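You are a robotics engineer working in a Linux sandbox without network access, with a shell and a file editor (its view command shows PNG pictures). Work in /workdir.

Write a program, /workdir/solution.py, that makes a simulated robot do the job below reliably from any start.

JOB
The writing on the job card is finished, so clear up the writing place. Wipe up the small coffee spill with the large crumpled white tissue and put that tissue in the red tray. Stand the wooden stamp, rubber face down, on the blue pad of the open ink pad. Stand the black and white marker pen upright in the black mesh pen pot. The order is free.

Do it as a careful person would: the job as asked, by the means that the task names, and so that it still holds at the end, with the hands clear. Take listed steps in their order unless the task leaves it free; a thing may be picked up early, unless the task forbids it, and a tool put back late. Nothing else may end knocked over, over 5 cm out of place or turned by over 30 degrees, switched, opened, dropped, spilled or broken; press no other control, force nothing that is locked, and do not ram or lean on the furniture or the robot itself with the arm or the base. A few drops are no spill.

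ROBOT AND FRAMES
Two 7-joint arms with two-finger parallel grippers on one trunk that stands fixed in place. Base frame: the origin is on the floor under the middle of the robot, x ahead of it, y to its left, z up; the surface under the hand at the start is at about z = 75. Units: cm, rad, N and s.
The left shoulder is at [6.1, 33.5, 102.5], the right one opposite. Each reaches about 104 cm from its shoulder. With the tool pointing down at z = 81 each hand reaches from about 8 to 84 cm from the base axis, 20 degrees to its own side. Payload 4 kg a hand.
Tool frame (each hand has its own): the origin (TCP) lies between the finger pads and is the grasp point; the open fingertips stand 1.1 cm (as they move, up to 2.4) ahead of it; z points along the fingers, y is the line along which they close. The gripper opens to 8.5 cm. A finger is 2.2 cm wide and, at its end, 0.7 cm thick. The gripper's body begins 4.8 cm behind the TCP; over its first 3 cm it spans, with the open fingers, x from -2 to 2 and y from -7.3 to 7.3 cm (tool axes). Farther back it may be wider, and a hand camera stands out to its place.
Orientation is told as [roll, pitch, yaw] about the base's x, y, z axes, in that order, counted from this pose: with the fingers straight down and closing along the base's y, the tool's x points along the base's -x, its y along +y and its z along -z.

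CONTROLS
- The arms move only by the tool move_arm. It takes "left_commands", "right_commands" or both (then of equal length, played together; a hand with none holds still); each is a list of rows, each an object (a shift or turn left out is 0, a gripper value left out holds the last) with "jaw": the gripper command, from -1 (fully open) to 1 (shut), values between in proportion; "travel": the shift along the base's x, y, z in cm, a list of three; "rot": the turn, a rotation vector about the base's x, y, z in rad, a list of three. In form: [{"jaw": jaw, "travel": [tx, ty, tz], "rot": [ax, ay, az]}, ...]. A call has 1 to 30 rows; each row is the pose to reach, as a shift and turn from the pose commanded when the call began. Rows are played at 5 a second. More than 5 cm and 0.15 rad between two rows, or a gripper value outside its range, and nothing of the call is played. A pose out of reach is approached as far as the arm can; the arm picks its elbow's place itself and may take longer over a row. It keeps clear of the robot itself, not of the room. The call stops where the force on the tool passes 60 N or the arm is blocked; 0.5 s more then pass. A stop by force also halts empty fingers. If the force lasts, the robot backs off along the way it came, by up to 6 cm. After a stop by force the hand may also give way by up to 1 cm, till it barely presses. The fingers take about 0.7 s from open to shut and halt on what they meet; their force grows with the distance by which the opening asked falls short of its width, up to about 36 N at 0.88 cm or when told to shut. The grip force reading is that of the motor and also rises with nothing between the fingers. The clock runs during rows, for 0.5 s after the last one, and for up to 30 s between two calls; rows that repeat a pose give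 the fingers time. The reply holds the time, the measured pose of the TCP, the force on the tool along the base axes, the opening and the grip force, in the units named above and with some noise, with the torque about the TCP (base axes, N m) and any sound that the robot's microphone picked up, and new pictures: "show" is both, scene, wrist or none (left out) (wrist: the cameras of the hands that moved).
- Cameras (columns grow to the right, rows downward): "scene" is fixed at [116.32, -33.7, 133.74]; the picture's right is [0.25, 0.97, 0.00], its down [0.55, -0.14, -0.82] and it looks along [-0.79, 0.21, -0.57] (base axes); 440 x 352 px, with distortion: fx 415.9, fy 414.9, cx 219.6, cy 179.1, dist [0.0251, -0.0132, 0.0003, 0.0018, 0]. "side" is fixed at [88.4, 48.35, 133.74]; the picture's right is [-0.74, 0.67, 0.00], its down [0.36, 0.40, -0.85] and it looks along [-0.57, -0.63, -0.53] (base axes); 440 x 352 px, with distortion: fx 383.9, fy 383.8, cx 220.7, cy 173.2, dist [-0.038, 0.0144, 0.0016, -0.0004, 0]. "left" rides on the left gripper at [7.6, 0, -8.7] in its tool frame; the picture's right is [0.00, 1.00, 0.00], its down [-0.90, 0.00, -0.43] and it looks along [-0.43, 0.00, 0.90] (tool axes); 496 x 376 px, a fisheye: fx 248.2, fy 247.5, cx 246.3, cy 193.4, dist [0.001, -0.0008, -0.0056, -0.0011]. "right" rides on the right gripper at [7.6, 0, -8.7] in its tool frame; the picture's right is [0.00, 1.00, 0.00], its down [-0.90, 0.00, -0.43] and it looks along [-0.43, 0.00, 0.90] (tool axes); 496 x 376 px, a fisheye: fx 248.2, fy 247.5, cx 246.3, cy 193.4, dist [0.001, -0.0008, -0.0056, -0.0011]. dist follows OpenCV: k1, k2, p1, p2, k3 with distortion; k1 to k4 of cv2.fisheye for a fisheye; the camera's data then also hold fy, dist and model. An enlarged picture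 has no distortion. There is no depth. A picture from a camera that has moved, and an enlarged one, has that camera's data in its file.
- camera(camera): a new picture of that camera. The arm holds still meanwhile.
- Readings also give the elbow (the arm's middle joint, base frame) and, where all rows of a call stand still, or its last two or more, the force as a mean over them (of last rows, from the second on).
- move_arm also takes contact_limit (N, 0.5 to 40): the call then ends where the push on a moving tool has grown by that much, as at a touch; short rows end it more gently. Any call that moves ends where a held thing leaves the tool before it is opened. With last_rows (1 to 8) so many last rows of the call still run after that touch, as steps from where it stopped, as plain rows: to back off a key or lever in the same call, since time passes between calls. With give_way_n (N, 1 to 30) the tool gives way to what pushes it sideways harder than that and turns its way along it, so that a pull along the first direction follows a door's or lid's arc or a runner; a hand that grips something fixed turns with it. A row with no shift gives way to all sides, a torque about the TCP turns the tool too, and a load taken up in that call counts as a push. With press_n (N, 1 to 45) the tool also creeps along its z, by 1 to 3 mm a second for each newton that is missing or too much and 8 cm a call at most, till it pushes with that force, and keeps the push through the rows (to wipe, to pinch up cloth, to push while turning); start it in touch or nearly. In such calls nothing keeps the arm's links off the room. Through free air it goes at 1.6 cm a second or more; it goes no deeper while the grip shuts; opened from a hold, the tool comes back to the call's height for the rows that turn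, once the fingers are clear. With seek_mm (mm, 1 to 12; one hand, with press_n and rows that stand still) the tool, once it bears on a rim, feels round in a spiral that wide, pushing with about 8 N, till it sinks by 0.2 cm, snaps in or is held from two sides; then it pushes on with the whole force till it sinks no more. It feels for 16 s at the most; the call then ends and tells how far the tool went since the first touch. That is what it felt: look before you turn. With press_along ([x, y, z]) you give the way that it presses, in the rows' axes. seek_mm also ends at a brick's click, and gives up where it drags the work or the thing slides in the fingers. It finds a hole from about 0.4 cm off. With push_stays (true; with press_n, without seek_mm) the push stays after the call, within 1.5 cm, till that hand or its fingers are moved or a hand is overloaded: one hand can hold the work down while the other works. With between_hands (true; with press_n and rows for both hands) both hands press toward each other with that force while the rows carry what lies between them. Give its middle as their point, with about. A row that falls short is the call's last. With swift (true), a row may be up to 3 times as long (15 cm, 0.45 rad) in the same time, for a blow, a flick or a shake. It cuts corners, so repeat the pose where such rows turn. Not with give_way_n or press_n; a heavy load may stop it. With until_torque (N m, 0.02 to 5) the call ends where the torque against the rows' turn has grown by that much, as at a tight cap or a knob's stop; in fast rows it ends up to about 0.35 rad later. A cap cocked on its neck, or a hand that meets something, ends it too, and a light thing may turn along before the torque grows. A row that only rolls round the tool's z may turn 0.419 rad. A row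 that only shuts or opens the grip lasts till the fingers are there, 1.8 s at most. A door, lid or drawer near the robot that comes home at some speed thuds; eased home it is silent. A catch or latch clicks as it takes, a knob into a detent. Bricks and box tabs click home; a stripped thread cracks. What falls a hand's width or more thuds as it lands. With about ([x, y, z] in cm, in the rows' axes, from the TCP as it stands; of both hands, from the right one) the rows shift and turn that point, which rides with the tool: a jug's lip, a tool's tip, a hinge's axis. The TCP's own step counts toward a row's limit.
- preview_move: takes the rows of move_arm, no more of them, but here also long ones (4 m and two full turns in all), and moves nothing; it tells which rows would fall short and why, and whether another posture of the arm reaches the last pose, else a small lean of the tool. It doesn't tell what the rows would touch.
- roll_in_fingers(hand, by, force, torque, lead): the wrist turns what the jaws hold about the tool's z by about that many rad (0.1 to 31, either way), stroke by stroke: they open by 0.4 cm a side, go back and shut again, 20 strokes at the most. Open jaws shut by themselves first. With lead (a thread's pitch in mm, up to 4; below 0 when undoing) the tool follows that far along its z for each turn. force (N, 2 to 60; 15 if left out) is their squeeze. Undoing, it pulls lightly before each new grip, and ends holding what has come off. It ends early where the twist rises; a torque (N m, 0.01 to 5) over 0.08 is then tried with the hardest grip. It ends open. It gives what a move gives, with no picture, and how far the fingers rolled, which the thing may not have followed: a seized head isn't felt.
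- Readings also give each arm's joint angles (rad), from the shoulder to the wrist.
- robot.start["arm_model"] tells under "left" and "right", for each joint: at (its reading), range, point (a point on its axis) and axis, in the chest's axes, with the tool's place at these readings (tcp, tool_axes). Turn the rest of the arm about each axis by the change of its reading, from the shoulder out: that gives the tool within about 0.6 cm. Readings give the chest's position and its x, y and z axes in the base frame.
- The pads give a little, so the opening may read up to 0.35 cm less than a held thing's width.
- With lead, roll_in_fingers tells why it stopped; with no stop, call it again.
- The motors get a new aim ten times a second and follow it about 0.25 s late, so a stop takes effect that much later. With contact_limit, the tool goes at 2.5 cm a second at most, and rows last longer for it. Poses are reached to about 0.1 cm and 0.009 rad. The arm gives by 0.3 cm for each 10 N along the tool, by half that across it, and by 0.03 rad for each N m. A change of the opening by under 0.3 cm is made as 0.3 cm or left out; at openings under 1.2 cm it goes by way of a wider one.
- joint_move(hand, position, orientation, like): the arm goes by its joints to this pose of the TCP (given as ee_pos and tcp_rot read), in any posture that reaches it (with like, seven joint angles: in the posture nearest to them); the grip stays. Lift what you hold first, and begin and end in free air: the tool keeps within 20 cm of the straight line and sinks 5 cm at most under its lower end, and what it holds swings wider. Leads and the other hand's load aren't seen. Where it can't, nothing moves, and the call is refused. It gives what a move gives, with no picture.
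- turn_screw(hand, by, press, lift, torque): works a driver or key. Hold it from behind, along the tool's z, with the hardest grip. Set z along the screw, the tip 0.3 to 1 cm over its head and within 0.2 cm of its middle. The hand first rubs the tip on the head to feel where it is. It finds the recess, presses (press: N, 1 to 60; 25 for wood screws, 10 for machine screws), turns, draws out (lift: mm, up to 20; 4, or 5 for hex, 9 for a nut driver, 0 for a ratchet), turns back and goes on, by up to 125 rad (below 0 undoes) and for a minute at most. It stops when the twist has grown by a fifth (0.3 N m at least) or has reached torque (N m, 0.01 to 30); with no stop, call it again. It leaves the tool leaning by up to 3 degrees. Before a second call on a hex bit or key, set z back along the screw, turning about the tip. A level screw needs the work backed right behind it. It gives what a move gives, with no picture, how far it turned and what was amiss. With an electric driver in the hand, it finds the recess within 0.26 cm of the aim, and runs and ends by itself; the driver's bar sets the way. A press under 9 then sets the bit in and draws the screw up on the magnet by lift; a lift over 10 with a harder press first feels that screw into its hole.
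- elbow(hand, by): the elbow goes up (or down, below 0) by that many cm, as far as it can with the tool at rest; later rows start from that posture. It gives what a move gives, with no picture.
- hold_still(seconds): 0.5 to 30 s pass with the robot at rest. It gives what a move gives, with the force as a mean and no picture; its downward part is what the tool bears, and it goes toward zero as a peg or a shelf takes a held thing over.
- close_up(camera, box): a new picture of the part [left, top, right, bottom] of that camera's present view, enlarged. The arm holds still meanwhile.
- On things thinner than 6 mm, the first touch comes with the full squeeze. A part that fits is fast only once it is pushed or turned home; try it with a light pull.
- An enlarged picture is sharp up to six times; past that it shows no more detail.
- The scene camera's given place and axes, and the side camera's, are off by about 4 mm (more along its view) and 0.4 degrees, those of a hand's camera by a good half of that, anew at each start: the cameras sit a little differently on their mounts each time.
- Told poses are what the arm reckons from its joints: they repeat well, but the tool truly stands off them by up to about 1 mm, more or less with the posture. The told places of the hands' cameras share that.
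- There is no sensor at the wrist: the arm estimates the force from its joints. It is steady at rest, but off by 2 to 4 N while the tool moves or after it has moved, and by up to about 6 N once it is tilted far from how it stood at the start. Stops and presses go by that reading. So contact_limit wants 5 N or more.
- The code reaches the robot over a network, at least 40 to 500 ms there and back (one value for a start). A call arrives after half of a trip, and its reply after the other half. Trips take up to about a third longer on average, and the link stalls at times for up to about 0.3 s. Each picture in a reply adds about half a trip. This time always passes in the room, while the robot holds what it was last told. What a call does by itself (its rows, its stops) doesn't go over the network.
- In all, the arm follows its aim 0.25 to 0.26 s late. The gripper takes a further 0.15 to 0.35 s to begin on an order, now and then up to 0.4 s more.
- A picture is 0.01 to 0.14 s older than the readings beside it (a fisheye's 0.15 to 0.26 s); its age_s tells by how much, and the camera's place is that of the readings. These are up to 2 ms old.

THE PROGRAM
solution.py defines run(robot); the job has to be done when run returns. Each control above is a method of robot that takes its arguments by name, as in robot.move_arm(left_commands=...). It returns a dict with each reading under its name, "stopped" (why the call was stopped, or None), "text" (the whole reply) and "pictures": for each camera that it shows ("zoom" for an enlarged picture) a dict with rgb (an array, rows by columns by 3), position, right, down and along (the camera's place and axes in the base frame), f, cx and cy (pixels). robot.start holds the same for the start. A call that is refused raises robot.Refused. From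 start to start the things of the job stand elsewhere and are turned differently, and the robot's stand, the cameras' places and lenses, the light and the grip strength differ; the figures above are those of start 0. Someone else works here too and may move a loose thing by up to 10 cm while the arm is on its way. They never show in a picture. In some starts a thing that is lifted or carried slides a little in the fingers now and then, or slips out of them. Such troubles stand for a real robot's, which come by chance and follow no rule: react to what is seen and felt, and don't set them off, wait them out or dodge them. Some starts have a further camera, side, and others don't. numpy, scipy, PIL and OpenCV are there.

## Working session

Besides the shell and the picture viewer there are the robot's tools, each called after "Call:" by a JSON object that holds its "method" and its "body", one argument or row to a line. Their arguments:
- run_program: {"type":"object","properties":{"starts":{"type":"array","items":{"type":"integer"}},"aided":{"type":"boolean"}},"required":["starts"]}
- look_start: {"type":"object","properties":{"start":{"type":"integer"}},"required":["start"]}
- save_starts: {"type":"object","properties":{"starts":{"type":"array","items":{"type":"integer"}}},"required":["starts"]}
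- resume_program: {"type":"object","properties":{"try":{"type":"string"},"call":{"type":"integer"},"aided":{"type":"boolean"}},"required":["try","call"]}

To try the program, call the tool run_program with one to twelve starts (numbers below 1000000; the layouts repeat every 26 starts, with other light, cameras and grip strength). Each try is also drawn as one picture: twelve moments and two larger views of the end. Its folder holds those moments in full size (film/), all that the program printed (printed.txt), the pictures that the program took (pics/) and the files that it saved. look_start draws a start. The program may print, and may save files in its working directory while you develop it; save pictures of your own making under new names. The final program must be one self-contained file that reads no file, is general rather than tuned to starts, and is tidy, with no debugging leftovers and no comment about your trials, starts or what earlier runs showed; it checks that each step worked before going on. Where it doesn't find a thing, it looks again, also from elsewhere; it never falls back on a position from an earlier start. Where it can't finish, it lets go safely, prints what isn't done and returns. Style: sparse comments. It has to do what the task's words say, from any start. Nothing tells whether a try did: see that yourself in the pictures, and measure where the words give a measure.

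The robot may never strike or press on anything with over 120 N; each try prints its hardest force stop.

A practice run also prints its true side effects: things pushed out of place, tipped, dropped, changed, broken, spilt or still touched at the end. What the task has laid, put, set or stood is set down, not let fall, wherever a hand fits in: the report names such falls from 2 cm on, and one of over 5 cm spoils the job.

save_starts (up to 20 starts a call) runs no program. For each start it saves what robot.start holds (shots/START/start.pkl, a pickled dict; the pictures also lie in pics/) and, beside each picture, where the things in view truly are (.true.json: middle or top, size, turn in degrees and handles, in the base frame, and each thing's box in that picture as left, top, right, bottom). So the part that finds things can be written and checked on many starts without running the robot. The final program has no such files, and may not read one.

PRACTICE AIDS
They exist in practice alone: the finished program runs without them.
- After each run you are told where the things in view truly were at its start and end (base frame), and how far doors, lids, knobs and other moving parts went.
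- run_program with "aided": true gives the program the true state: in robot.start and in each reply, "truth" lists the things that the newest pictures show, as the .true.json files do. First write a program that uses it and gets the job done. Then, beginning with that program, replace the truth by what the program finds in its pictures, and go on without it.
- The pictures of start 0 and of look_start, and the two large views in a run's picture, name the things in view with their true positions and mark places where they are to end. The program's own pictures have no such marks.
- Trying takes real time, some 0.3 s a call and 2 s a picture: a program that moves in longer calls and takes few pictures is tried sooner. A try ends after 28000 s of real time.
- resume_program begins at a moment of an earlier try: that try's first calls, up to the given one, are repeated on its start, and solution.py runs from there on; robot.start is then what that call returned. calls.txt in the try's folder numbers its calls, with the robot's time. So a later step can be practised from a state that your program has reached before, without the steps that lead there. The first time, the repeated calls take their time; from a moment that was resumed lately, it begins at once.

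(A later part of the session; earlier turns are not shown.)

Call:
{"method": "run_program", "body": {
  "starts": [71,78,79,81,82,83],
  "aided": true
}}

```text
start 71: the program ran to its end; ended at 349 s after 118 calls; force stops 0; side effects: stamp tipped; stamp is still touched; stamp was dropped, not set down; marker was dropped, not set down; picture: runs/036_start71/film.png
truly, at the start (base frame, cm): large crumpled tissue middle [55.1, 8.1, 76.3], its own corners [[60.7, 7.7, 77.1], [57.2, 6.9, 75.4], [50.2, 9.5, 75.0], [49.9, 9.6, 77.1]], 29% lying open; reject tray top [57.8, -30.0, 75.4], turned -136.0 degrees; rubber stamp middle [34.6, 7.8, 78.9], turned 50.0 degrees; ink pad top [31.8, -27.9, 76.4], turned 2.0 degrees; marker pen middle [45.0, 16.0, 75.9], turned 90.0 degrees; pen pot top [43.7, -41.8, 75.4], turned -5.0 degrees; packing carton right flap middle [62.3, -51.3, 86.3], turned to 5.0 degrees (shut -90.0, open 60.0); pen pot middle [43.7, -41.8, 79.9], turned -5.0 degrees; red reject tray middle [57.8, -30.0, 76.4], turned -136.0 degrees; white tub lid middle [75.0, -30.0, 82.9], turned 90.0 degrees; packing carton back flap middle [52.5, -65.5, 86.8], turned to 4.0 degrees (shut -90.0, open 60.0); job card middle [45.0, 16.0, 75.0], turned -94.0 degrees; ink pad middle [31.6, -24.3, 75.8], turned 2.0 degrees; white parts tub middle [75.0, -30.0, 79.0], turned 90.0 degrees; flask cup middle [74.0, 30.0, 98.2], turned 90.0 degrees; packing carton front flap middle [73.7, -64.4, 86.7], turned to 6.0 degrees (shut -90.0, open 60.0)
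truly, at the end (base frame, cm): large crumpled tissue middle [55.1, 8.1, 76.3], its own corners [[60.7, 7.7, 77.1], [57.2, 6.9, 75.4], [50.2, 9.5, 75.0], [49.9, 9.6, 77.1]], 29% lying open; reject tray top [57.8, -30.0, 75.4], turned -136.0 degrees; rubber stamp middle [11.4, -15.5, 6.5], turned -156.0 degrees; ink pad top [31.8, -28.2, 76.4], turned 4.0 degrees; marker pen middle [44.0, -42.3, 82.1], turned -112.0 degrees; pen pot top [43.7, -41.8, 75.4], turned -5.0 degrees; pen pot middle [43.7, -41.8, 79.9], turned -5.0 degrees; packing carton right flap middle [62.3, -51.3, 86.3], turned to 5.0 degrees (shut -90.0, open 60.0); packing carton back flap middle [52.5, -65.5, 86.8], turned to 4.0 degrees (shut -90.0, open 60.0); red reject tray middle [57.8, -30.0, 76.4], turned -136.0 degrees; ink pad middle [31.6, -24.6, 75.8], turned 4.0 degrees; white tub lid middle [75.0, -30.0, 82.9], turned 90.0 degrees; packing carton middle [63.0, -65.0, 78.1], turned 93.0 degrees; packing carton front flap middle [73.7, -64.4, 86.7], turned to 6.0 degrees (shut -90.0, open 60.0); white parts tub middle [75.0, -30.0, 79.0], turned 90.0 degrees; clear clip base middle [59.2, 51.0, 75.6], turned -3.0 degrees
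truly, parts that move: packing carton right flap turns from -90 (shut) to 60 (open) degrees: 5 at the start, 5 to 5 on the way, 5 at the end; packing carton back flap turns from -90 (shut) to 60 (open) degrees: 4 at the start, 4 to 4 on the way, 4 at the end; packing carton front flap turns from -90 (shut) to 60 (open) degrees: 6 at the start, 6 to 6 on the way, 6 at the end
Setback: the held thing left the tool
Setback: the stamp is not to be seen
Setback: the stamp is not to be seen
Setback: the stamp is not to be seen
Setback: the stamp is not to be seen
Setback: the stamp is not to be seen
Setback: the stamp is not to be seen
Setback: the held thing left the tool
Not done: the stamp is not on the ink pad; the spill is not wiped up

start 78: the program ran to its end; ended at 527 s after 165 calls; force stops 0; side effects: none; picture: runs/036_start78/film.png
truly, at the start (base frame, cm): large crumpled tissue middle [60.1, 3.1, 76.3], its own corners [[65.7, 2.7, 77.1], [62.2, 1.9, 75.4], [55.2, 4.5, 75.0], [54.9, 4.5, 77.1]], 29% lying open; reject tray top [64.0, -39.2, 75.4], turned 0.0 degrees; rubber stamp middle [37.5, 11.5, 78.9], turned 76.0 degrees; ink pad top [50.3, -18.5, 76.4], turned 100.0 degrees; marker pen middle [50.0, 11.0, 75.9], turned 90.0 degrees; pen pot top [49.4, -41.0, 75.4], turned 133.0 degrees; pen pot middle [49.4, -41.0, 79.9], turned 133.0 degrees; packing carton right flap middle [67.3, -56.4, 86.3], turned to 5.0 degrees (shut -90.0, open 60.0); red reject tray middle [64.0, -39.2, 76.4], turned 0.0 degrees; job card middle [50.0, 11.0, 75.0], turned -94.0 degrees; flask cup middle [79.0, 25.0, 98.2], turned 90.0 degrees; ink pad middle [46.7, -19.1, 75.8], turned 100.0 degrees; mug middle [74.0, 11.0, 79.7], turned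 -130.0 degrees; packing carton back flap middle [57.5, -70.6, 86.8], turned to 4.0 degrees (shut -90.0, open 60.0); vacuum flask middle [79.0, 25.0, 87.6], turned 90.0 degrees; white tub lid middle [80.0, -35.0, 82.9], turned 90.0 degrees
truly, at the end (base frame, cm): large crumpled tissue middle [60.1, 3.1, 76.3], its own corners [[65.7, 2.7, 77.1], [62.2, 1.9, 75.4], [55.2, 4.5, 75.0], [54.9, 4.5, 77.1]], 29% lying open; reject tray top [64.0, -39.2, 75.4], turned 0.0 degrees; rubber stamp middle [50.2, -18.6, 80.3], turned 101.0 degrees; ink pad top [50.3, -18.5, 76.4], turned 100.0 degrees; marker pen middle [49.3, -40.6, 82.1], turned -50.0 degrees; pen pot top [49.4, -41.6, 75.4], turned 133.0 degrees; pen pot middle [49.4, -41.6, 79.9], turned 133.0 degrees; packing carton right flap middle [67.3, -56.4, 86.3], turned to 5.0 degrees (shut -90.0, open 60.0); packing carton back flap middle [57.5, -70.6, 86.8], turned to 4.0 degrees (shut -90.0, open 60.0); red reject tray middle [64.0, -39.2, 76.4], turned 0.0 degrees; ink pad middle [46.7, -19.1, 75.8], turned 100.0 degrees; clear clip base middle [64.0, 55.1, 75.6], turned 78.0 degrees; clear clip base middle [64.2, 45.9, 75.6], turned -3.0 degrees
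truly, parts that move: packing carton right flap turns from -90 (shut) to 60 (open) degrees: 5 at the start, 5 to 5 on the way, 5 at the end; packing carton back flap turns from -90 (shut) to 60 (open) degrees: 4 at the start, 4 to 4 on the way, 4 at the end; packing carton front flap turns from -90 (shut) to 60 (open) degrees: 6 at the start, 6 to 6 on the way, 6 at the end
Setback: the held thing left the tool
Setback: the held thing left the tool
Setback: the marker could not be pinned down
Setback: the marker could not be pinned down
CRASH

start 79: the program ran to its end; ended at 397 s after 192 calls; force stops 0; side effects: none; picture: runs/036_start79/film.png
truly, at the start (base frame, cm): large crumpled tissue middle [55.1, 3.1, 76.3], its own corners [[60.7, 2.7, 77.1], [57.2, 1.9, 75.4], [50.2, 4.5, 75.0], [49.9, 4.5, 77.1]], 29% lying open; reject tray top [62.7, -47.6, 75.4], turned -6.0 degrees; rubber stamp middle [31.5, -12.2, 78.9], turned 178.0 degrees; ink pad top [43.9, -21.8, 76.4], turned 0.0 degrees; marker pen middle [45.0, 11.0, 75.9], turned 90.0 degrees; pen pot top [38.8, -37.9, 75.4], turned 33.0 degrees; job card middle [45.0, 11.0, 75.0], turned -94.0 degrees; pen pot middle [38.8, -37.9, 79.9], turned 33.0 degrees; packing carton right flap middle [62.3, -56.4, 86.3], turned to 5.0 degrees (shut -90.0, open 60.0); red reject tray middle [62.7, -47.6, 76.4], turned -6.0 degrees; white tub lid middle [75.0, -35.0, 82.9], turned 90.0 degrees; mug middle [69.0, 11.0, 79.7], turned -130.0 degrees; ink pad middle [43.9, -18.2, 75.8], turned 0.0 degrees; white parts tub middle [75.0, -35.0, 79.0], turned 90.0 degrees; flask cup middle [74.0, 25.0, 98.2], turned 90.0 degrees; packing carton back flap middle [52.5, -70.6, 86.8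], turned to 4.0 degrees (shut -90.0, open 60.0)
truly, at the end (base frame, cm): large crumpled tissue middle [55.1, 3.1, 76.3], its own corners [[60.7, 2.7, 77.1], [57.2, 1.9, 75.4], [50.2, 4.5, 75.0], [49.9, 4.5, 77.1]], 29% lying open; reject tray top [62.7, -47.6, 75.4], turned -6.0 degrees; rubber stamp middle [44.4, -22.3, 80.3], turned -172.0 degrees; ink pad top [43.9, -21.8, 76.4], turned 0.0 degrees; marker pen middle [38.3, -38.9, 82.1], turned -156.0 degrees; pen pot top [38.8, -37.9, 75.4], turned 33.0 degrees; pen pot middle [38.8, -37.9, 79.9], turned 33.0 degrees; ink pad middle [43.8, -18.2, 75.8], turned 0.0 degrees; packing carton right flap middle [62.3, -56.4, 86.3], turned to 5.0 degrees (shut -90.0, open 60.0); red reject tray middle [62.7, -47.6, 76.4], turned -6.0 degrees; packing carton back flap middle [52.5, -70.6, 86.8], turned to 4.0 degrees (shut -90.0, open 60.0); white tub lid middle [75.0, -35.0, 82.9], turned 90.0 degrees; clear clip base middle [59.0, 55.1, 75.6], turned 78.0 degrees; clear clip base middle [59.2, 45.9, 75.6], turned -3.0 degrees; clear clip base middle [60.9, 53.4, 75.7], turned -86.0 degrees; clear clip base middle [61.1, 50.1, 75.7], turned -21.0 degrees
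truly, parts that move: packing carton right flap turns from -90 (shut) to 60 (open) degrees: 5 at the start, 5 to 5 on the way, 5 at the end; packing carton back flap turns from -90 (shut) to 60 (open) degrees: 4 at the start, 4 to 4 on the way, 4 at the end; packing carton front flap turns from -90 (shut) to 60 (open) degrees: 6 at the start, 6 to 6 on the way, 6 at the end
Setback: the held thing left the tool
Setback: the held thing left the tool
Setback: the marker could not be pinned down
Setback: the marker could not be pinned down
Setback: the marker could not be pinned down
Setback: the marker could not be pinned down
Not done: the spill is not wiped up

start 81: the program ran to its end; ended at 520 s after 169 calls; force stops 0; side effects: stamp tipped; stamp on the floor; stamp was dropped, not set down; marker was dropped, not set down; picture: runs/036_start81/film.png
truly, at the start (base frame, cm): large crumpled tissue middle [60.1, 3.1, 76.3], its own corners [[65.7, 2.7, 77.1], [62.2, 1.9, 75.4], [55.2, 4.5, 75.0], [54.9, 4.5, 77.1]], 29% lying open; reject tray top [59.7, -41.5, 75.4], turned 77.0 degrees; rubber stamp middle [38.2, -8.0, 78.9], turned -43.0 degrees; ink pad top [36.2, -25.0, 76.4], turned -88.0 degrees; marker pen middle [50.0, 11.0, 75.9], turned 90.0 degrees; pen pot top [43.2, -44.5, 75.4], turned -154.0 degrees; pen pot middle [43.2, -44.5, 79.9], turned -154.0 degrees; job card middle [50.0, 11.0, 75.0], turned -94.0 degrees; packing carton right flap middle [67.3, -56.4, 86.3], turned to 5.0 degrees (shut -90.0, open 60.0); red reject tray middle [59.7, -41.5, 76.4], turned 77.0 degrees; packing carton back flap middle [57.5, -70.6, 86.8], turned to 4.0 degrees (shut -90.0, open 60.0); ink pad middle [39.8, -24.9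, 75.8], turned -88.0 degrees; white tub lid middle [80.0, -35.0, 82.9], turned 90.0 degrees; white parts tub middle [80.0, -35.0, 79.0], turned 90.0 degrees; mug middle [74.0, 11.0, 79.7], turned -130.0 degrees; packing carton middle [68.0, -70.0, 78.1], turned 93.0 degrees
truly, at the end (base frame, cm): large crumpled tissue middle [60.1, 3.1, 76.3], its own corners [[65.7, 2.7, 77.1], [62.2, 1.9, 75.4], [55.2, 4.5, 75.0], [54.9, 4.5, 77.1]], 29% lying open; reject tray top [59.7, -41.5, 75.4], turned 77.0 degrees; rubber stamp middle [-16.0, -24.1, 1.6], turned 69.0 degrees; ink pad top [36.2, -25.0, 76.4], turned -88.0 degrees; marker pen middle [44.2, -22.4, 76.7], turned 67.0 degrees; pen pot top [43.2, -44.5, 75.4], turned -154.0 degrees; pen pot middle [43.2, -44.5, 79.9], turned -154.0 degrees; packing carton right flap middle [67.3, -56.4, 86.3], turned to 5.0 degrees (shut -90.0, open 60.0); ink pad middle [39.8, -24.9, 75.8], turned -88.0 degrees; red reject tray middle [59.7, -41.5, 76.4], turned 77.0 degrees; packing carton back flap middle [57.5, -70.6, 86.8], turned to 4.0 degrees (shut -90.0, open 60.0); clear clip base middle [64.0, 55.1, 75.6], turned 78.0 degrees; clear clip base middle [64.2, 45.9, 75.6], turned -3.0 degrees
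truly, parts that move: packing carton right flap turns from -90 (shut) to 60 (open) degrees: 5 at the start, 5 to 5 on the way, 5 at the end; packing carton back flap turns from -90 (shut) to 60 (open) degrees: 4 at the start, 4 to 4 on the way, 4 at the end; packing carton front flap turns from -90 (shut) to 60 (open) degrees: 6 at the start, 6 to 6 on the way, 6 at the end
Setback: the held thing left the tool
Setback: the stamp is not to be seen
Setback: the stamp is not to be seen
Setback: the stamp is not to be seen
Setback: the stamp is not to be seen
Setback: the stamp is not to be seen
Setback: the stamp is not to be seen
Setback: the held thing left the tool
Setback: the marker could not be pinned down
Setback: the marker could not be pinned down
CRASH

start 82: the program ran to its end; ended at 281 s after 135 calls; force stops 0; side effects: stamp tipped; stamp on the floor; stamp was dropped, not set down; picture: runs/036_start82/film.png
truly, at the start (base frame, cm): large crumpled tissue middle [55.1, 8.1, 76.3], its own corners [[60.7, 7.7, 77.1], [57.2, 6.9, 75.4], [50.2, 9.5, 75.0], [49.9, 9.6, 77.1]], 29% lying open; reject tray top [58.4, -28.5, 75.4], turned 94.0 degrees; rubber stamp middle [30.0, 4.3, 78.9], turned -87.0 degrees; ink pad top [44.8, -14.3, 76.4], turned 88.0 degrees; marker pen middle [45.0, 16.0, 75.9], turned 90.0 degrees; pen pot top [45.7, -27.2, 75.4], turned 103.0 degrees; job card middle [45.0, 16.0, 75.0], turned -94.0 degrees; mug middle [69.0, 16.0, 79.7], turned -130.0 degrees; flask cup middle [74.0, 30.0, 98.2], turned 90.0 degrees; pen pot middle [45.7, -27.2, 79.9], turned 103.0 degrees; vacuum flask middle [74.0, 30.0, 87.6], turned 90.0 degrees; red reject tray middle [58.4, -28.5, 76.4], turned 94.0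 degrees; ink pad middle [41.2, -14.2, 75.8], turned 88.0 degrees; white tub lid middle [75.0, -30.0, 82.9], turned 90.0 degrees; packing carton right flap middle [62.3, -51.3, 86.3], turned to 5.0 degrees (shut -90.0, open 60.0); white parts tub middle [75.0, -30.0, 79.0], turned 90.0 degrees
truly, at the end (base frame, cm): large crumpled tissue middle [55.1, 8.1, 76.3], its own corners [[60.7, 7.7, 77.1], [57.2, 6.9, 75.4], [50.2, 9.5, 75.0], [49.9, 9.6, 77.1]], 29% lying open; reject tray top [58.4, -28.5, 75.4], turned 94.0 degrees; rubber stamp middle [26.5, -27.6, 1.6], turned -70.0 degrees; ink pad top [44.8, -14.3, 76.4], turned 88.0 degrees; marker pen middle [44.7, -14.1, 77.4], turned -85.0 degrees; pen pot top [46.6, -27.7, 75.4], turned 103.0 degrees; ink pad middle [41.2, -14.2, 75.8], turned 88.0 degrees; pen pot middle [46.6, -27.7, 79.9], turned 103.0 degrees; red reject tray middle [58.4, -28.5, 76.4], turned 94.0 degrees; job card middle [45.0, 16.0, 75.0], turned -94.0 degrees; white tub lid middle [75.0, -30.0, 82.9], turned 90.0 degrees; white parts tub middle [75.0, -30.0, 79.0], turned 90.0 degrees; mug middle [69.0, 16.0, 79.7], turned -130.0 degrees; clear clip base middle [59.2, 51.0, 75.6], turned -3.0 degrees; clear clip base middle [59.0, 60.1, 75.6], turned 78.0 degrees; clear clip base middle [59.6, 48.1, 75.7], turned 179.0 degrees
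truly, parts that move: packing carton right flap turns from -90 (shut) to 60 (open) degrees: 5 at the start, 5 to 5 on the way, 5 at the end; packing carton back flap turns from -90 (shut) to 60 (open) degrees: 4 at the start, 4 to 4 on the way, 4 at the end; packing carton front flap turns from -90 (shut) to 60 (open) degrees: 6 at the start, 6 to 6 on the way, 6 at the end
Setback: the held thing left the tool
Setback: the arm fell short of its aim
Setback: the stamp is not in the fingers
Setback: the stamp is not to be seen
Setback: the stamp is not to be seen
Setback: the stamp is not to be seen
Setback: the held thing left the tool
Setback: the hand met something on its way to the marker
Setback: the hand met something on its way to the marker
Setback: the hand met something on its way to the marker
Setback: the hand met something on its way to the marker
Setback: the hand met something on its way to the marker
Setback: the hand met something on its way to the marker
Not done: the stamp is not on the ink pad; the marker is not in the pe

start 83: the program ran to its end; ended at 189 s after 99 calls; force stops 0; side effects: marker was dropped, not set down; picture: runs/036_start83/film.png
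truly, at the start (base frame, cm): large crumpled tissue middle [50.1, 8.1, 76.3], its own corners [[55.7, 7.7, 77.1], [52.2, 6.9, 75.4], [45.2, 9.5, 75.0], [44.9, 9.6, 77.1]], 29% lying open; reject tray top [52.6, -24.1, 75.4], turned -81.0 degrees; rubber stamp middle [25.1, 15.2, 78.9], turned 27.0 degrees; ink pad top [37.6, -12.7, 76.4], turned 75.0 degrees; marker pen middle [40.0, 16.0, 75.9], turned 90.0 degrees; pen pot top [54.0, -39.5, 75.4], turned -9.0 degrees; flask cup middle [69.0, 30.0, 98.2], turned 90.0 degrees; mug middle [64.0, 16.0, 79.7], turned -130.0 degrees; vacuum flask middle [69.0, 30.0, 87.6], turned 90.0 degrees; job card middle [40.0, 16.0, 75.0], turned -94.0 degrees; pen pot middle [54.0, -39.5, 79.9], turned -9.0 degrees; red reject tray middle [52.6, -24.1, 76.4], turned -81.0 degrees; packing carton right flap middle [57.3, -51.4, 86.3], turned to 5.0 degrees (shut -90.0, open 60.0); white tub lid middle [70.0, -30.0, 82.9], turned 90.0 degrees; ink pad middle [34.1, -11.8, 75.8], turned 75.0 degrees; clear clip base middle [54.6, 48.1, 75.7], turned 179.0 degrees
truly, at the end (base frame, cm): large crumpled tissue middle [50.1, 8.1, 76.3], its own corners [[55.7, 7.7, 77.1], [52.2, 6.9, 75.4], [45.2, 9.5, 75.0], [44.9, 9.6, 77.1]], 29% lying open; reject tray top [52.7, -24.2, 75.4], turned -80.0 degrees; rubber stamp middle [37.6, -12.8, 80.3], turned 76.0 degrees; ink pad top [37.6, -12.7, 76.4], turned 75.0 degrees; marker pen middle [46.5, -17.3, 75.9], turned 92.0 degrees; pen pot top [54.0, -39.5, 75.4], turned -9.0 degrees; ink pad middle [34.1, -11.8, 75.8], turned 75.0 degrees; red reject tray middle [52.7, -24.2, 76.4], turned -80.0 degrees; pen pot middle [54.0, -39.5, 79.9], turned -9.0 degrees; white tub lid middle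 [70.0, -30.0, 82.9], turned 90.0 degrees; job card middle [40.0, 16.0, 75.0], turned -94.0 degrees; clear clip base middle [54.2, 51.0, 75.6], turned -3.0 degrees; white parts tub middle [70.0, -30.0, 79.0], turned 90.0 degrees; flask cup middle [69.0, 30.0, 98.2], turned 90.0 degrees; clear clip base middle [54.0, 60.1, 75.6], turned 78.0 degrees; clear clip base middle [54.6, 48.1, 75.7], turned 179.0 degrees
truly, parts that move: packing carton right flap turns from -90 (shut) to 60 (open) degrees: 5 at the start, 5 to 5 on the way, 5 at the end; packing carton back flap turns from -90 (shut) to 60 (open) degrees: 4 at the start, 4 to 4 on the way, 4 at the end; packing carton front flap turns from -90 (shut) to 60 (open) degrees: 6 at the start, 6 to 6 on the way, 6 at the end
Setback: the held thing left the tool
Setback: the held thing left the tool
Setback: the hand met something on its way to the marker
Setback: the hand met something on its way to the marker
Setback: the hand met something on its way to the marker
Setback: the hand met something on its way to the marker
Setback: the hand met something on its way to the marker
Setback: the hand met something on its way to the marker
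Not done: the marker is not in the pen pot; the spill is not wiped up
```

```bash
cd /workdir/dev && wc -l p1.py p2.py p3.py && cat build.sh && cat p3.py
```

```text
  433 p1.py
  275 p2.py
  556 p3.py
 1264 total
#!/bin/bash
# build.sh final | dev [skip...]
cd /workdir/dev
cat p1.py p2.py p3.py > full.py
if [ "$1" = final ]; then cp full.py ../solution.py; else { cat full.py; echo "SKIP='${*:2}'"; cat wrap.py; } > ../solution.py; fi
python3 -m pyflakes full.py 2>/dev/null; python3 -c "import ast;ast.parse(open('../solution.py').read())"; wc -l full.py


# ---------------------------------------------------------------- the job

YAWS = np.radians(np.arange(-270, 61, 15))
STATIONS = np.array([[42, -40, 114, -0.3, 0], [56, -14, 112, 0, 0], [38, 4, 114, 0, 0],
                     [30, -18, 110, -0.6, 0], [60, -42, 112, -0.6, 0], [48, -20, 114, -1.6, 0], [50, 6, 110, 0.3, -0.25]])
ELBOW_OUT = [-0.9, 0.6, -1.4, 1.4, 0.6, 1.6, 2.2]
BODIES = {"stamp": [(x, y, 1.2, 1.5) for x in (-2, 0, 2) for y in (-0.7, 0.7)] + [(0, 0, 3.6, 1.3), (0, 0, STAMP_KNOB, 1.9)],
          "marker": [(0, 0, z, 1.15) for z in np.arange(0.6, MARKER_LENGTH, 1.0)],
          "tissue": [(x, 0, 0.8 + 0.3 * x, 2.0) for x in (-5, -3, -1, 1, 3)]}
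HELD_WIDTHS = {"stamp": (1.2, 3.8), "marker": (1.2, 2.3), "tissue": (0.08, 3.0)}
CAMERA = np.array([7.6, 0.0, -8.7])
MARKER_GRIP = np.array([-0.6, 0.0, 1.9])
FINGER_HEEL = np.array([1.1, 0.0, -0.9])  # the part of the fingers that would first meet the pot's rim


@dataclass
class Hold:
    """A way to hold a thing: the pose it is taken at, its foot and axes in the tool frame, and from where
    (beyond, aside and above) its target can be seen past it."""
    name: str
    pose: np.ndarray
    foot: np.ndarray
    attitude: np.ndarray
    standoff: tuple
    awkward: float = 0.0
    cap_out: bool = True

    @classmethod
    def of(cls, name, pose, foot, attitude, standoff, **more):
        tool = axes(pose).T
        return cls(name, pose, tool @ (foot - pose[:3]), tool @ attitude, standoff, **more)

    def spheres(self):
        body = np.array(BODIES[self.name], float)
        return np.c_[self.foot + body[:, :3] @ self.attitude.T, body[:, 3]]

    def standing(self, target):
        """Hand poses that stand the thing on the target, each with its awkwardness."""
        pitch = np.clip(np.arctan2(self.attitude[0, 2], -self.attitude[2, 2]), -1.25, 1.0)
        length = turn(0, pitch) @ DOWN @ self.attitude[:, 0]
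        aligned = wrap(target.yaw - np.arctan2(length[1], length[0]), np.pi) - np.pi * np.arange(3)
        if self.name == "marker":  # past the pot's middle, which leaves room for the fingers
            return [(0.4 * abs(yaw - self.pose[3]), pose_at(target.at + 1.2 * heading(yaw), yaw, pitch, self.foot)) for yaw in YAWS]
        if self.name == "stamp":  # one that was lying may be stood askew first
            askew = [(8, yaw) for yaw in YAWS if abs(pitch) > 0.6]
            return [(more + 0.4 * abs(yaw - self.pose[3]), pose_at(target.at, yaw, pitch, self.foot))
                    for more, yaw in [(0, yaw) for yaw in aligned] + askew]
        return [(15 * abs(lean) + 4 * abs(wrap(yaw - aligned[0], np.pi)) + 0.4 * abs(yaw - self.pose[3]),
                 pose_at(target.at, yaw, pitch + lean, self.foot)) for yaw in YAWS for lean in (0, -0.25, 0.25, -0.45, 0.45)]


def both_ways(yaw):
    return wrap(yaw) - np.array([0, 2 * np.pi])


def stamp_holds(stamp):
    attitude = turn(stamp.yaw) @ STAMP_RESTS[stamp.lying][0]
    foot = stamp.at - STAMP_KNOB * attitude[:, 2]
    if stamp.lying:
        return [Hold.of("stamp", pose_at(stamp.at, yaw, pitch, (-0.2, 0, 1.2)), foot, attitude, (-0.5, 0, 4.5), awkward=12 * (np.pi / 4 - pitch))
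                for yaw in both_ways(stamp.yaw + np.pi) for pitch in np.radians([45, 35])]
    return [Hold.of("stamp", pose_at(stamp.at, yaw, pitch, (0, 0, 0.1)), foot, attitude, (6, 0, 4),
                    awkward=20 * abs(pitch) + 0.3 * abs(yaw + 0.6)) for yaw in YAWS for pitch in np.radians([0, -14, 14, -26, 26])]


def marker_holds(marker):
    """Slanted grips, so that pitching the hand stands the marker up; as near its middle as the pot's depth allows."""
    holds = []
    for cap_out in (True, False):
        outward = marker.yaw + np.pi * (not cap_out)
        foot = marker.at + MARKER_LENGTH / 2 * heading(outward)
        for pitch in np.radians([45, 35, 25]):
            free = POT_RIM - POT_FLOOR + 0.1 - (turn(0, pitch - np.pi / 2) @ DOWN @ (FINGER_HEEL - MARKER_GRIP))[2]
            if not cap_out:
                free = max(free, MARKER_LENGTH - MARKER_CAP + 0.9)
            holds += [Hold.of("marker", pose_at(foot - free * heading(outward), yaw, pitch, MARKER_GRIP), foot, turn(outward, -np.pi / 2),
                              (-4, 0, POT_RIM - POT_FLOOR + 2.5), awkward=12 * (np.pi / 4 - pitch) + (not cap_out), cap_out=cap_out)
                      for yaw in both_ways(outward + np.pi)]
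    return holds


def within(thing, size, points, margin=0.0):
    return (np.abs(thing.local(points))[..., :2] < np.array(size) / 2 - margin).all(-1)


def tissue_holds(tissue, tray):
    """Slanted grips near either end: the rest then hangs below the fingers like a mop, and doesn't wind round them."""
    ahead = max(0.0, tissue.size[0] / 2 - 2.3)
    foot = np.array([0.6 * ahead, 0, 3.2 + 0.375 * ahead])
    holds = []
    for yaw in wrap(tissue.yaw, np.pi) - np.pi * np.arange(2):
        for twist in (0, -0.3, 0.3):
            tips = tissue.at + ahead * heading(yaw) - 0.45 * UP
            sweep = tips + box_corners((-2, 0, 2), (-3.2, 0, 3.2), (0,)) @ turn(yaw + twist).T
            on_wall = tray is not None and within(tray, TRAY_SIZE, sweep, -0.5).any() and not within(tray, TRAY_SIZE, sweep, 0.7).all()
            if on_wall:
                tips[2] = TRAY_RIM + 0.7
            holds += [Hold("tissue", pose_at(tips, yaw + twist, pitch, (0, 0, 2.4)), foot, DOWN, (2, 10, 11),
                           awkward=8 * abs(twist) + 12 * (np.pi / 6 - pitch) + 10 * on_wall) for pitch in np.radians([30, 15, 0])]
    return holds


class Job:
    def __init__(self, robot):
        self.robot = robot
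        self.arm = Arm(robot, "right")
        self.room = Room()
        self.things = {}
        self.hold = None
        self.soaked = self.wiped = False

    # Seeing

    def find(self, name, views, near=None):
        if name == "stamp":
            return find_stamp(views, near, self.ground)
        if name == "tissue":
            return find_tissue(views, near, self.things.get("card"), "soaked" if self.soaked else "pale")
        return {"pad": find_pad, "pot": find_pot, "tray": find_tray, "card": find_card,
                "marker": find_marker, "spill": find_spill}[name](views, near)

    def ground(self, point):
        if self.room.bulky(point):
            return None
        pad = self.things.get("pad")
        return PAD_TOP if pad and within(pad, PAD_SIZE, point, -1) else TABLE

    def prepare(self):
        """Parks the left arm and surveys the table."""
        start, left = self.robot.start, Arm(self.robot, "left")
        views = [View(start["pictures"][arm.side], arm.pose, arm.width) for arm in (left, self.arm)]
        for view in views + [View(start["pictures"][name]) for name in ("scene", "side") if name in start["pictures"]]:
            self.room.carve(view)
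        with suppress(Setback):
            left.move(np.r_[left.pose[:2], 112, 0, 0], np.array([38, 52, 112, 0.9, 0]))
        with suppress(Setback):
            self.unwind()
        for station in STATIONS[:3]:
            with suppress(Setback):
                views.append(self.travel(station))
        for name in ("pad", "pot", "tray", "card", "stamp", "marker", "tissue", "spill"):
            self.things[name] = self.find(name, views[-3:])
        for x, y, radius, _ in self.posts():
            self.room.forget((x, y), radius + 3)
        if self.things["tray"]:
            self.room.forget(self.things["tray"].at, 7.5)

    def search(self, name):
        """Looks where the thing was last seen, then all over the table."""
        last, views = self.things.pop(name, None), []
        if last:
            with suppress(OutOfReach):
                self.things[name] = self.find(name, [self.past_load(self.travel(self.vantage(last.at, 2, 27)))], last.at)
        for station in STATIONS:
            if self.things.get(name):
                break
            with suppress(OutOfReach):
                views.append(self.past_load(self.travel(station)))
            if len(views) > 1:
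                self.things[name] = self.find(name, views[-2:])
        if not self.things.get(name):
            raise Setback(f"the {name} is not to be seen")
        return self.things[name]

    def known(self, name):
        """A thing without a score is only a guess at where to look."""
        thing = self.things.get(name)
        return thing if thing and thing.score else self.search(name)

    def vantage(self, point, beyond, height):
        """A pose to look at a place from, the TCP that far beyond it and above the table."""
        poses = [pose_at([*point[:2], TABLE], yaw, pitch, (beyond, 0, height)) for yaw in YAWS for pitch in (0, -0.2, 0.2, -0.4, 0.4)]
        return min(poses, key=lambda pose: self.cost(pose, True) + abs(pose[3] - self.arm.pose[3]) + 15 * abs(pose[4]))

    def past_load(self, view):
        if self.hold:
            view.hide(self.hold.spheres())
        return view

    # Moving

    def posts(self, load=None):
        """The tall loose things, as x, y, radius and top."""
        pot, stamp = self.things.get("pot"), self.things.get("stamp")
        posts = [(*pot.at[:2], POT_RADIUS + 0.3, POT_RIM)] if pot else []
        if pot and not (load and load.name == "marker"):
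            posts.append((*pot.at[:2], 2.5, POT_FLOOR + MARKER_LENGTH))
        if stamp and not stamp.lying:
            posts.append((*stamp.at[:2], 1.8, stamp.at[2] + STAMP_HEIGHT - STAMP_KNOB))
        return posts

    def cost(self, pose, passing=False, load=None):
        """How cramped the hand is at a pose. Fingers and load count only in passing, and then get more room."""
        spheres, load = hand_spheres(self.arm.width if passing else 5.0, passing), load or self.hold
        if passing and load:
            spheres = np.r_[spheres, load.spheres()]
        centres = pose[:3] + spheres[:, :3] @ axes(pose).T
        gaps = np.minimum(self.room.gaps(centres) + 0.5, centres[:, 2] - TABLE)
        for x, y, radius, top in self.posts(load):
            beside = np.hypot(centres[:, 0] - x, centres[:, 1] - y) - radius - 5 * passing
            gaps = np.minimum(gaps, np.hypot(np.maximum(beside, 0), np.maximum(centres[:, 2] - top, 0)))
        return float((np.maximum(0, 3 - gaps + spheres[:, 3]) ** 2).sum() + self.arm.strain(pose))

    def travel(self, goal, width=None):
        """Goes to a pose by the lowest free way and returns the view from there."""
        start = self.arm.pose

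        def route(level):
            return [np.r_[pose[:2], max(level, pose[2]), pose[3:]] for pose in (start, goal)]

        def cost(level):
            first, second = route(level)
            return 0.3 * level + sum(self.cost(pose, True) for pose in between(first, [second], 4, 0.25))
        if apart(start, goal) < 3 and np.abs(goal - start)[3:].max() < 0.3:
            way = []
        else:
            way = route(min(np.arange(min(start[2], goal[2]), TABLE + 40, 2.0), key=cost))
        view = self.arm.move(*way, goal, stride=3.0 if self.hold else 4.5, width=width, look=True)
        self.room.carve(view)
        return view

    def rise(self, height, stride=2.0):
        self.arm.move(shifted(self.arm.pose, height * UP), stride=stride)

    def unwind(self):
        """Rises and takes the posture that all moves are planned from."""
        with suppress(OutOfReach):
            self.arm.move(np.r_[self.arm.pose[:2], 110, self.arm.pose[3:]])
        if not self.arm.take_posture(STATIONS[0], ELBOW_OUT):
            self.travel(STATIONS[0])
            self.arm.take_posture(STATIONS[0], ELBOW_OUT)

    def first_in_reach(self, options):
        """Of options (cost, choice, poses), the cheapest choice whose poses the arm reaches."""
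        for cost, choice, poses in sorted(options, key=lambda option: option[0])[:20]:
            if cost < 150 and self.arm.can_reach(poses):
                return choice
        raise OutOfReach("no pose for the next step is in reach")

    def places(self, hold, target):
        """The options for setting a thing down, as poses: to look from, over the target, to let go at."""
        beyond, aside, above = hold.standoff
        options = []
        for awkward, pose in hold.standing(target):
            over = shifted(pose, above * UP)
            standoffs = [shifted(over, turn(pose[3]) @ (beyond, side, 0)) for side in {-aside, aside}]
            cost, standoff = min(((self.cost(way, aside > 0, hold), way) for way in standoffs), key=lambda pair: pair[0])
            poses = [standoff, over, pose]
            options.append((awkward + cost + self.cost(pose, load=hold) + self.arm.strain(over), poses, poses))
        return sorted(options, key=lambda option: option[0])

    def hold_cost(self, hold):
        return hold.awkward + self.cost(hold.pose) + self.arm.strain(shifted(hold.pose, 11 * UP))

    def choose_hold(self, holds, target):
        return self.first_in_reach([(self.hold_cost(hold) + more, hold, [shifted(hold.pose, up * UP) for up in (11, 0, 11)] + poses)
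                                    for hold in sorted(holds, key=self.hold_cost)[:40] for more, _, poses in self.places(hold, target)[:4]])

    # Taking and setting down

    def take(self, name, holds_of, target, opening):
        """Nears a thing by stages, starting over when it has moved, then grips and lifts it."""
        for _ in range(5):
            target_place, thing = self.known(target), self.known(name)
            if thing.lying and self.turn_stamp(thing):
                continue
            self.things[name] = None
            hold = self.choose_hold(holds_of(thing), target_place)
            self.things[name] = thing
            for height in (11, 4.5):
                seen = self.find(name, [self.travel(shifted(hold.pose, height * UP), opening)], self.things[name].at)
                if not seen:
                    self.search(name)
                    break
                self.things[name], planned = seen, hold.pose
                hold = min(holds_of(seen), key=lambda other: np.abs(other.pose - planned)[3:].sum())
                if apart(hold.pose, planned) > 2 or np.abs(hold.pose - planned)[3:].max() > 0.3:
                    break
            else:
                break
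        else:
            raise Setback(f"the {name} could not be pinned down")
        self.arm.move(np.r_[hold.pose[:2], self.arm.pose[2], hold.pose[3:]], stride=1.5)
        if self.arm.feel(hold.pose) > 0.5:
            raise Setback(f"the hand met something on its way to the {name}")
        self.arm.grip(0)
        self.hold = hold
        self.check_hold()
        self.rise(3, 1.0)
        self.check_hold()
        self.things[name] = None

    def holding(self):
        low, high = HELD_WIDTHS[self.hold.name]
        return low < self.arm.width < high

    def check_hold(self):
        if not self.holding():
            raise Setback(f"the {self.hold.name} is not in the fingers")

    def measure_hold(self, view):
        """Follows a stamp or marker that has slid in the fingers."""
        self.check_hold()
        hold, place, tool = self.hold, view.pose[:3], axes(view.pose)
        if hold.name == "stamp":
            knob = hold.foot + STAMP_KNOB * hold.attitude[:, 2]
            knob, attitude, score = held_stamp(view, place + tool @ knob, tool @ hold.attitude)
            if score > 0.7:
                hold.foot, hold.attitude = tool.T @ (knob - STAMP_KNOB * attitude[:, 2] - place), tool.T @ attitude
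        elif hold.name == "marker":
            angle, tip, score = held_marker(view, MARKER_GRIP, np.linalg.norm(hold.foot - MARKER_GRIP), hold.cap_out)
            if score > 1.5:
                hold.foot, hold.attitude = tip, turn(0, np.pi + angle)

    def bring(self, target):
        """Carries the load to beside the target, looks at both and moves over it; returns the pose that sets it down."""
        for _ in range(5):
            try:
                standoff, over, planned = self.first_in_reach(self.places(self.hold, self.known(target)))
            except OutOfReach:
                self.unwind()
                self.search(target)
                raise Setback(f"the {target} is out of reach") from None
            view = self.travel(standoff)
            self.measure_hold(view)
            seen = self.find(target, [self.past_load(view)], self.things[target].at)
            if not seen:
                self.search(target)
                continue
            self.things[target] = seen
            place = min((pose for _, pose in self.hold.standing(seen)), key=lambda pose: np.abs(pose - planned)[3:].sum())
            if apart(place, planned) < 2.5 and np.abs(place - planned)[3:].max() < 0.13:
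                self.arm.move(place + over - planned, stride=2.0)
                return place
        raise Setback(f"the {target} could not be pinned down")

    def set_down(self, place, opening, slack):
        """Lowers the load till it stands, at most `slack` below its place, lets go and draws back."""
        left = self.arm.feel(shifted(place, -slack * UP), limit=5)
        self.check_hold()
        if left > max(slack, 0) + 1.5:
            self.rise(3)
            raise Setback(f"the {self.hold.name} met something on its way down")
        self.let_go(opening)

    def let_go(self, opening):
        self.arm.grip(opening)
        self.hold = None
        self.arm.move(shifted(self.arm.pose, -7 * axes(self.arm.pose)[:, 2]), stride=1.2)

    def recover(self, setback):
        """Gets the hand clear after a setback; returns whether the load was lost."""
        self.arm.play([self.arm.pose] * 2)
        lost = self.hold is not None and not self.holding()
        if lost:
            self.things[self.hold.name], self.hold = Thing(np.r_[self.arm.pose[:2], TABLE]), None
        with suppress(Setback):
            if isinstance(setback, OutOfReach):
                self.unwind()
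            elif self.arm.pose[2] < TABLE + 20:
                self.rise(6)
        return lost

    def put_back(self):
        """Sets the load down where it was taken."""
        self.travel(shifted(self.hold.pose, 6 * UP))
        self.arm.feel(shifted(self.hold.pose, -0.5 * UP))
        self.let_go(6.0)

    # The stamp

    def place_stamp(self):
        if not self.hold:
            self.take("stamp", stamp_holds, "pad", 7.0)
        self.set_down(self.bring("pad"), 7.0, 4.0)
        self.things["stamp"] = Thing(self.things["pad"].at + STAMP_KNOB * UP)

    def turn_stamp(self, stamp):
        """Turns the lying stamp about its knob, if that makes a slanted grip much easier; returns whether it did."""
        def cost(yaw):
            foot = stamp.at + 5.5 * heading(yaw)
            return (min(map(self.hold_cost, stamp_holds(replace(stamp, yaw=yaw)))) + abs(yaw - stamp.yaw)
                    - min(self.room.gaps(foot[None])[0], 4))
        turns = np.radians([-150, -120, -90, -60, 60, 90, 120, 150])
        change = min(turns, key=lambda change: cost(stamp.yaw + change))
        if cost(stamp.yaw) < cost(stamp.yaw + change) + 6:
            return False
        ways = [[pose_at(stamp.at + up * UP, yaw + turned, 0, (0, 0, 1.0)) for turned, up in ((0, 8), (0, 0), (0, 3), (change, 3), (change, 0))]
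                for yaw in wrap(stamp.yaw, np.pi) - np.pi * np.arange(3)]
        over, start, *carry, end = self.first_in_reach([(sum(map(self.cost, way)), way, way) for way in ways])
        self.travel(over, 7.0)
        self.things["stamp"] = Thing(stamp.at)
        if self.arm.feel(start) > 0.5:
            raise Setback("the hand met something on its way to the stamp")
        self.arm.grip(0)
        self.arm.move(*carry, stride=1.5)
        self.arm.feel(shifted(end, -0.5 * UP))
        self.let_go(7.0)
        return True

    def stamp_is_on_pad(self):
        view = self.travel(self.vantage(self.known("pad").at, 3, 20))
        view.maps["blue"] = np.maximum(view.maps["blue"], cv2.dilate(view.maps["wood"], np.ones((5, 5))))
        pad = self.things["pad"] = self.find("pad", [view], self.things["pad"].at) or self.things["pad"]
        stamp = self.find("stamp", [view], pad.at)
        self.things["stamp"] = stamp or self.things.get("stamp")
        if not stamp or stamp.lying:
            return False
        return within(pad, PAD_SIZE, stamp.at + box_corners((-3, 3), (-1.6, 1.6), (0,)) @ turn(stamp.yaw).T, -0.2).all()

    # The marker

    def place_marker(self):
        if not self.hold:
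            self.take("marker", marker_holds, "pot", 4.2)
        place = self.bring("pot")
        self.set_down(place, self.arm.width + 1.1, min(2.5, (place[:3] + axes(place) @ FINGER_HEEL)[2] - POT_RIM + 0.3))

    def marker_is_in_pot(self):
        view = self.travel(self.vantage(self.known("pot").at, 0, 26))
        pot = self.things["pot"] = self.find("pot", [view], self.things["pot"].at) or self.things["pot"]
        grid = Grid.around(pot.at, 3.4, 0.1)
        inside = np.hypot(grid.x - pot.at[0], grid.y - pot.at[1]) < 3.4
        return (plan_view([view], "pale", grid, POT_RIM, 0) * inside).sum() * grid.step ** 2 > 1.5

    # The spill and the tissue

    def wipe_and_bin(self):
        if not self.soaked:
            self.search("spill")
        if not self.hold:
            self.take("tissue", lambda tissue: tissue_holds(tissue, self.things.get("tray")), "tray" if self.wiped else "spill", 5.0)
        if not self.wiped:
            self.wipe()
        self.arm.feel(self.bring("tray"))
        self.check_hold()
        self.arm.grip(4.0)
        self.hold = None
        self.things["tissue"] = Thing(self.things["tray"].at + 1.4 * UP)
        with suppress(Setback):
            self.shed()

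    def wipe(self):
        """Rubs the tissue over the spill, a little lower each time, till the table looks clean."""
        spill, foot = self.things["spill"], self.hold.foot.copy()
        yaw = min(YAWS, key=lambda yaw: abs(yaw - self.arm.pose[3]) + sum(
            self.cost(pose_at(spill.at + beyond * heading(yaw), yaw, 0, foot)) for beyond in (-3, 3)))
        along, across = heading(yaw), heading(yaw + np.pi / 2)
        phases = np.linspace(0, 2 * np.pi, 31)[1:, None]
        aim = spill.at
        for count in range(7):
            centre = pose_at(aim, yaw, 0, foot)
            self.travel(shifted(centre, 5 * UP))
            self.check_hold()
            self.soaked = True
            self.arm.move(centre, stride=1.5)
            for length, width in ((2.5, 2.0), (1.0, 1.5), (2.0, 3.0)):
                self.arm.must_play([shifted(centre, shift) for shift in length * np.sin(2 * phases) * along + width * np.sin(3 * phases) * across])
            self.hold.foot = foot.copy()
            foot[2] = max(foot[2] - 0.4, 2.7)
            self.rise(5, 2.0)
            aim = self.find_stain(0.1 + 0.2 * count ** 1.5)
            if aim is None:
                self.wiped = True
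                return
        raise Setback("the spill does not come off")

    def find_stain(self, allowed):
        """Where coffee is left, if anywhere. Glare can hide a drop, so it looks from two sides."""
        spill = self.things["spill"]
        poses = [np.r_[spill.at + turn(yaw) @ (2, side, height), yaw, 0] for yaw in YAWS for side in (-9, 9) for height in (14, 18, 22)]
        for _ in range(2):
            options = [(pose[2] - TABLE + 6 * abs(pose[3] - self.arm.pose[3]) + self.cost(pose, True), pose, [pose]) for pose in poses]
            view = self.travel(self.first_in_reach(options))
            area, worst, seen = stain_left(self.past_load(view), spill.at)
            if area > allowed or seen < 0.7:
                return worst
            poses = [pose for pose in poses if apart(pose[:3] + axes(pose) @ CAMERA, view.camera["position"]) > 13]
        return None

    def shed(self):
        """Draws the open hand off the tissue. If that clings to a finger, stirs it off on the tray's floor."""
        tray, pose = self.things["tray"], self.arm.pose
        floor = pose_at(tray.at + 0.55 * UP, pose[3], pose[4], (0, 0, 2.3))
        over = shifted(floor, 5.5 * UP)
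        ways = [(abs(bearing) + 2 * up, shifted(over, 7 * heading(pose[3] + bearing) + up * UP))
                for bearing in (0, -0.7, 0.7, -1.4, 1.4) for up in (0, 4)]
        away = min(ways, key=lambda way: way[0] + self.cost(way[1], True))[1]
        phases = np.linspace(0, 4 * np.pi, 17)[1:]
        stir = [shifted(floor, turn(tray.yaw) @ (2.5 * np.sin(phase), 0.7 * np.sin(2 * phase), 0)) for phase in phases]
        for _ in range(4):
            risen = np.r_[self.arm.pose[:2], over[2:]]
            if tissue_in_tray(self.arm.move(risen, away, stride=1.5, look=True), tray):
                return
            self.arm.move(shifted(away, 2 * UP), shifted(over, 2 * UP), stride=2.0)
            self.arm.feel(floor)
            self.arm.must_play(stir, 2 + 1.5 * np.cos(phases))

    def tissue_is_in_tray(self):
        view = self.travel(self.vantage(self.known("tray").at, 3, 16))
        tray = self.things["tray"] = self.find("tray", [view], self.things["tray"].at) or self.things["tray"]
        return self.wiped and tissue_in_tray(view, tray)

    # The whole

    def attempt(self, work, is_done, done=False):
        """Works till the check passes. The check comes first for what is done already or has slipped from the fingers."""
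        for count in range(8):
            try:
                if not done:
                    work()
                    done = True
                if is_done():
                    return True
                done = False
            except Setback as setback:
                print("Setback:", setback)
                with suppress(Setback):
                    done |= self.recover(setback)
                    if self.hold and count % 3 == 2:
                        self.put_back()
        for release in (self.put_back, lambda: self.let_go(6.0)):
            with suppress(Setback):
                if self.hold:
                    release()
        return False

    def marker_first(self):
        """Whether the stamp would be more in the way of the marker's grip on its pad than where it is."""
        stamp, pad, marker = (self.things.get(name) for name in ("stamp", "pad", "marker"))
        if not (stamp and pad and marker):
            return False
        costs = []
        for self.things["stamp"] in (Thing(pad.at + STAMP_KNOB * UP), stamp):
            costs.append(min(map(self.hold_cost, marker_holds(marker))))
        return costs[0] > costs[1] + 0.5

    def run(self):
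        self.prepare()
        tasks = [("the stamp is not on the ink pad", self.place_stamp, self.stamp_is_on_pad),
                 ("the marker is not in the pen pot", self.place_marker, self.marker_is_in_pot)]
        if self.marker_first():
            tasks.reverse()
        tasks.append(("the tissue is not in the tray", self.wipe_and_bin, self.tissue_is_in_tray))
        done = [self.attempt(work, is_done) for _, work, is_done in tasks]
        done[:2] = [was and self.attempt(work, is_done, was) for was, (_, work, is_done) in zip(done, tasks[:2])]
        with suppress(Setback):
            self.arm.move(np.r_[self.arm.pose[:2], max(self.arm.pose[2], TABLE + 22), self.arm.pose[3:]])
        return [task[0] for task, was in zip(tasks, done) if not was] + ["the spill is not wiped up"] * (not self.wiped)


def run(robot):
    undone = Job(robot).run()
    print("Not done: " + "; ".join(undone) if undone else "The writing place is cleared.")
```

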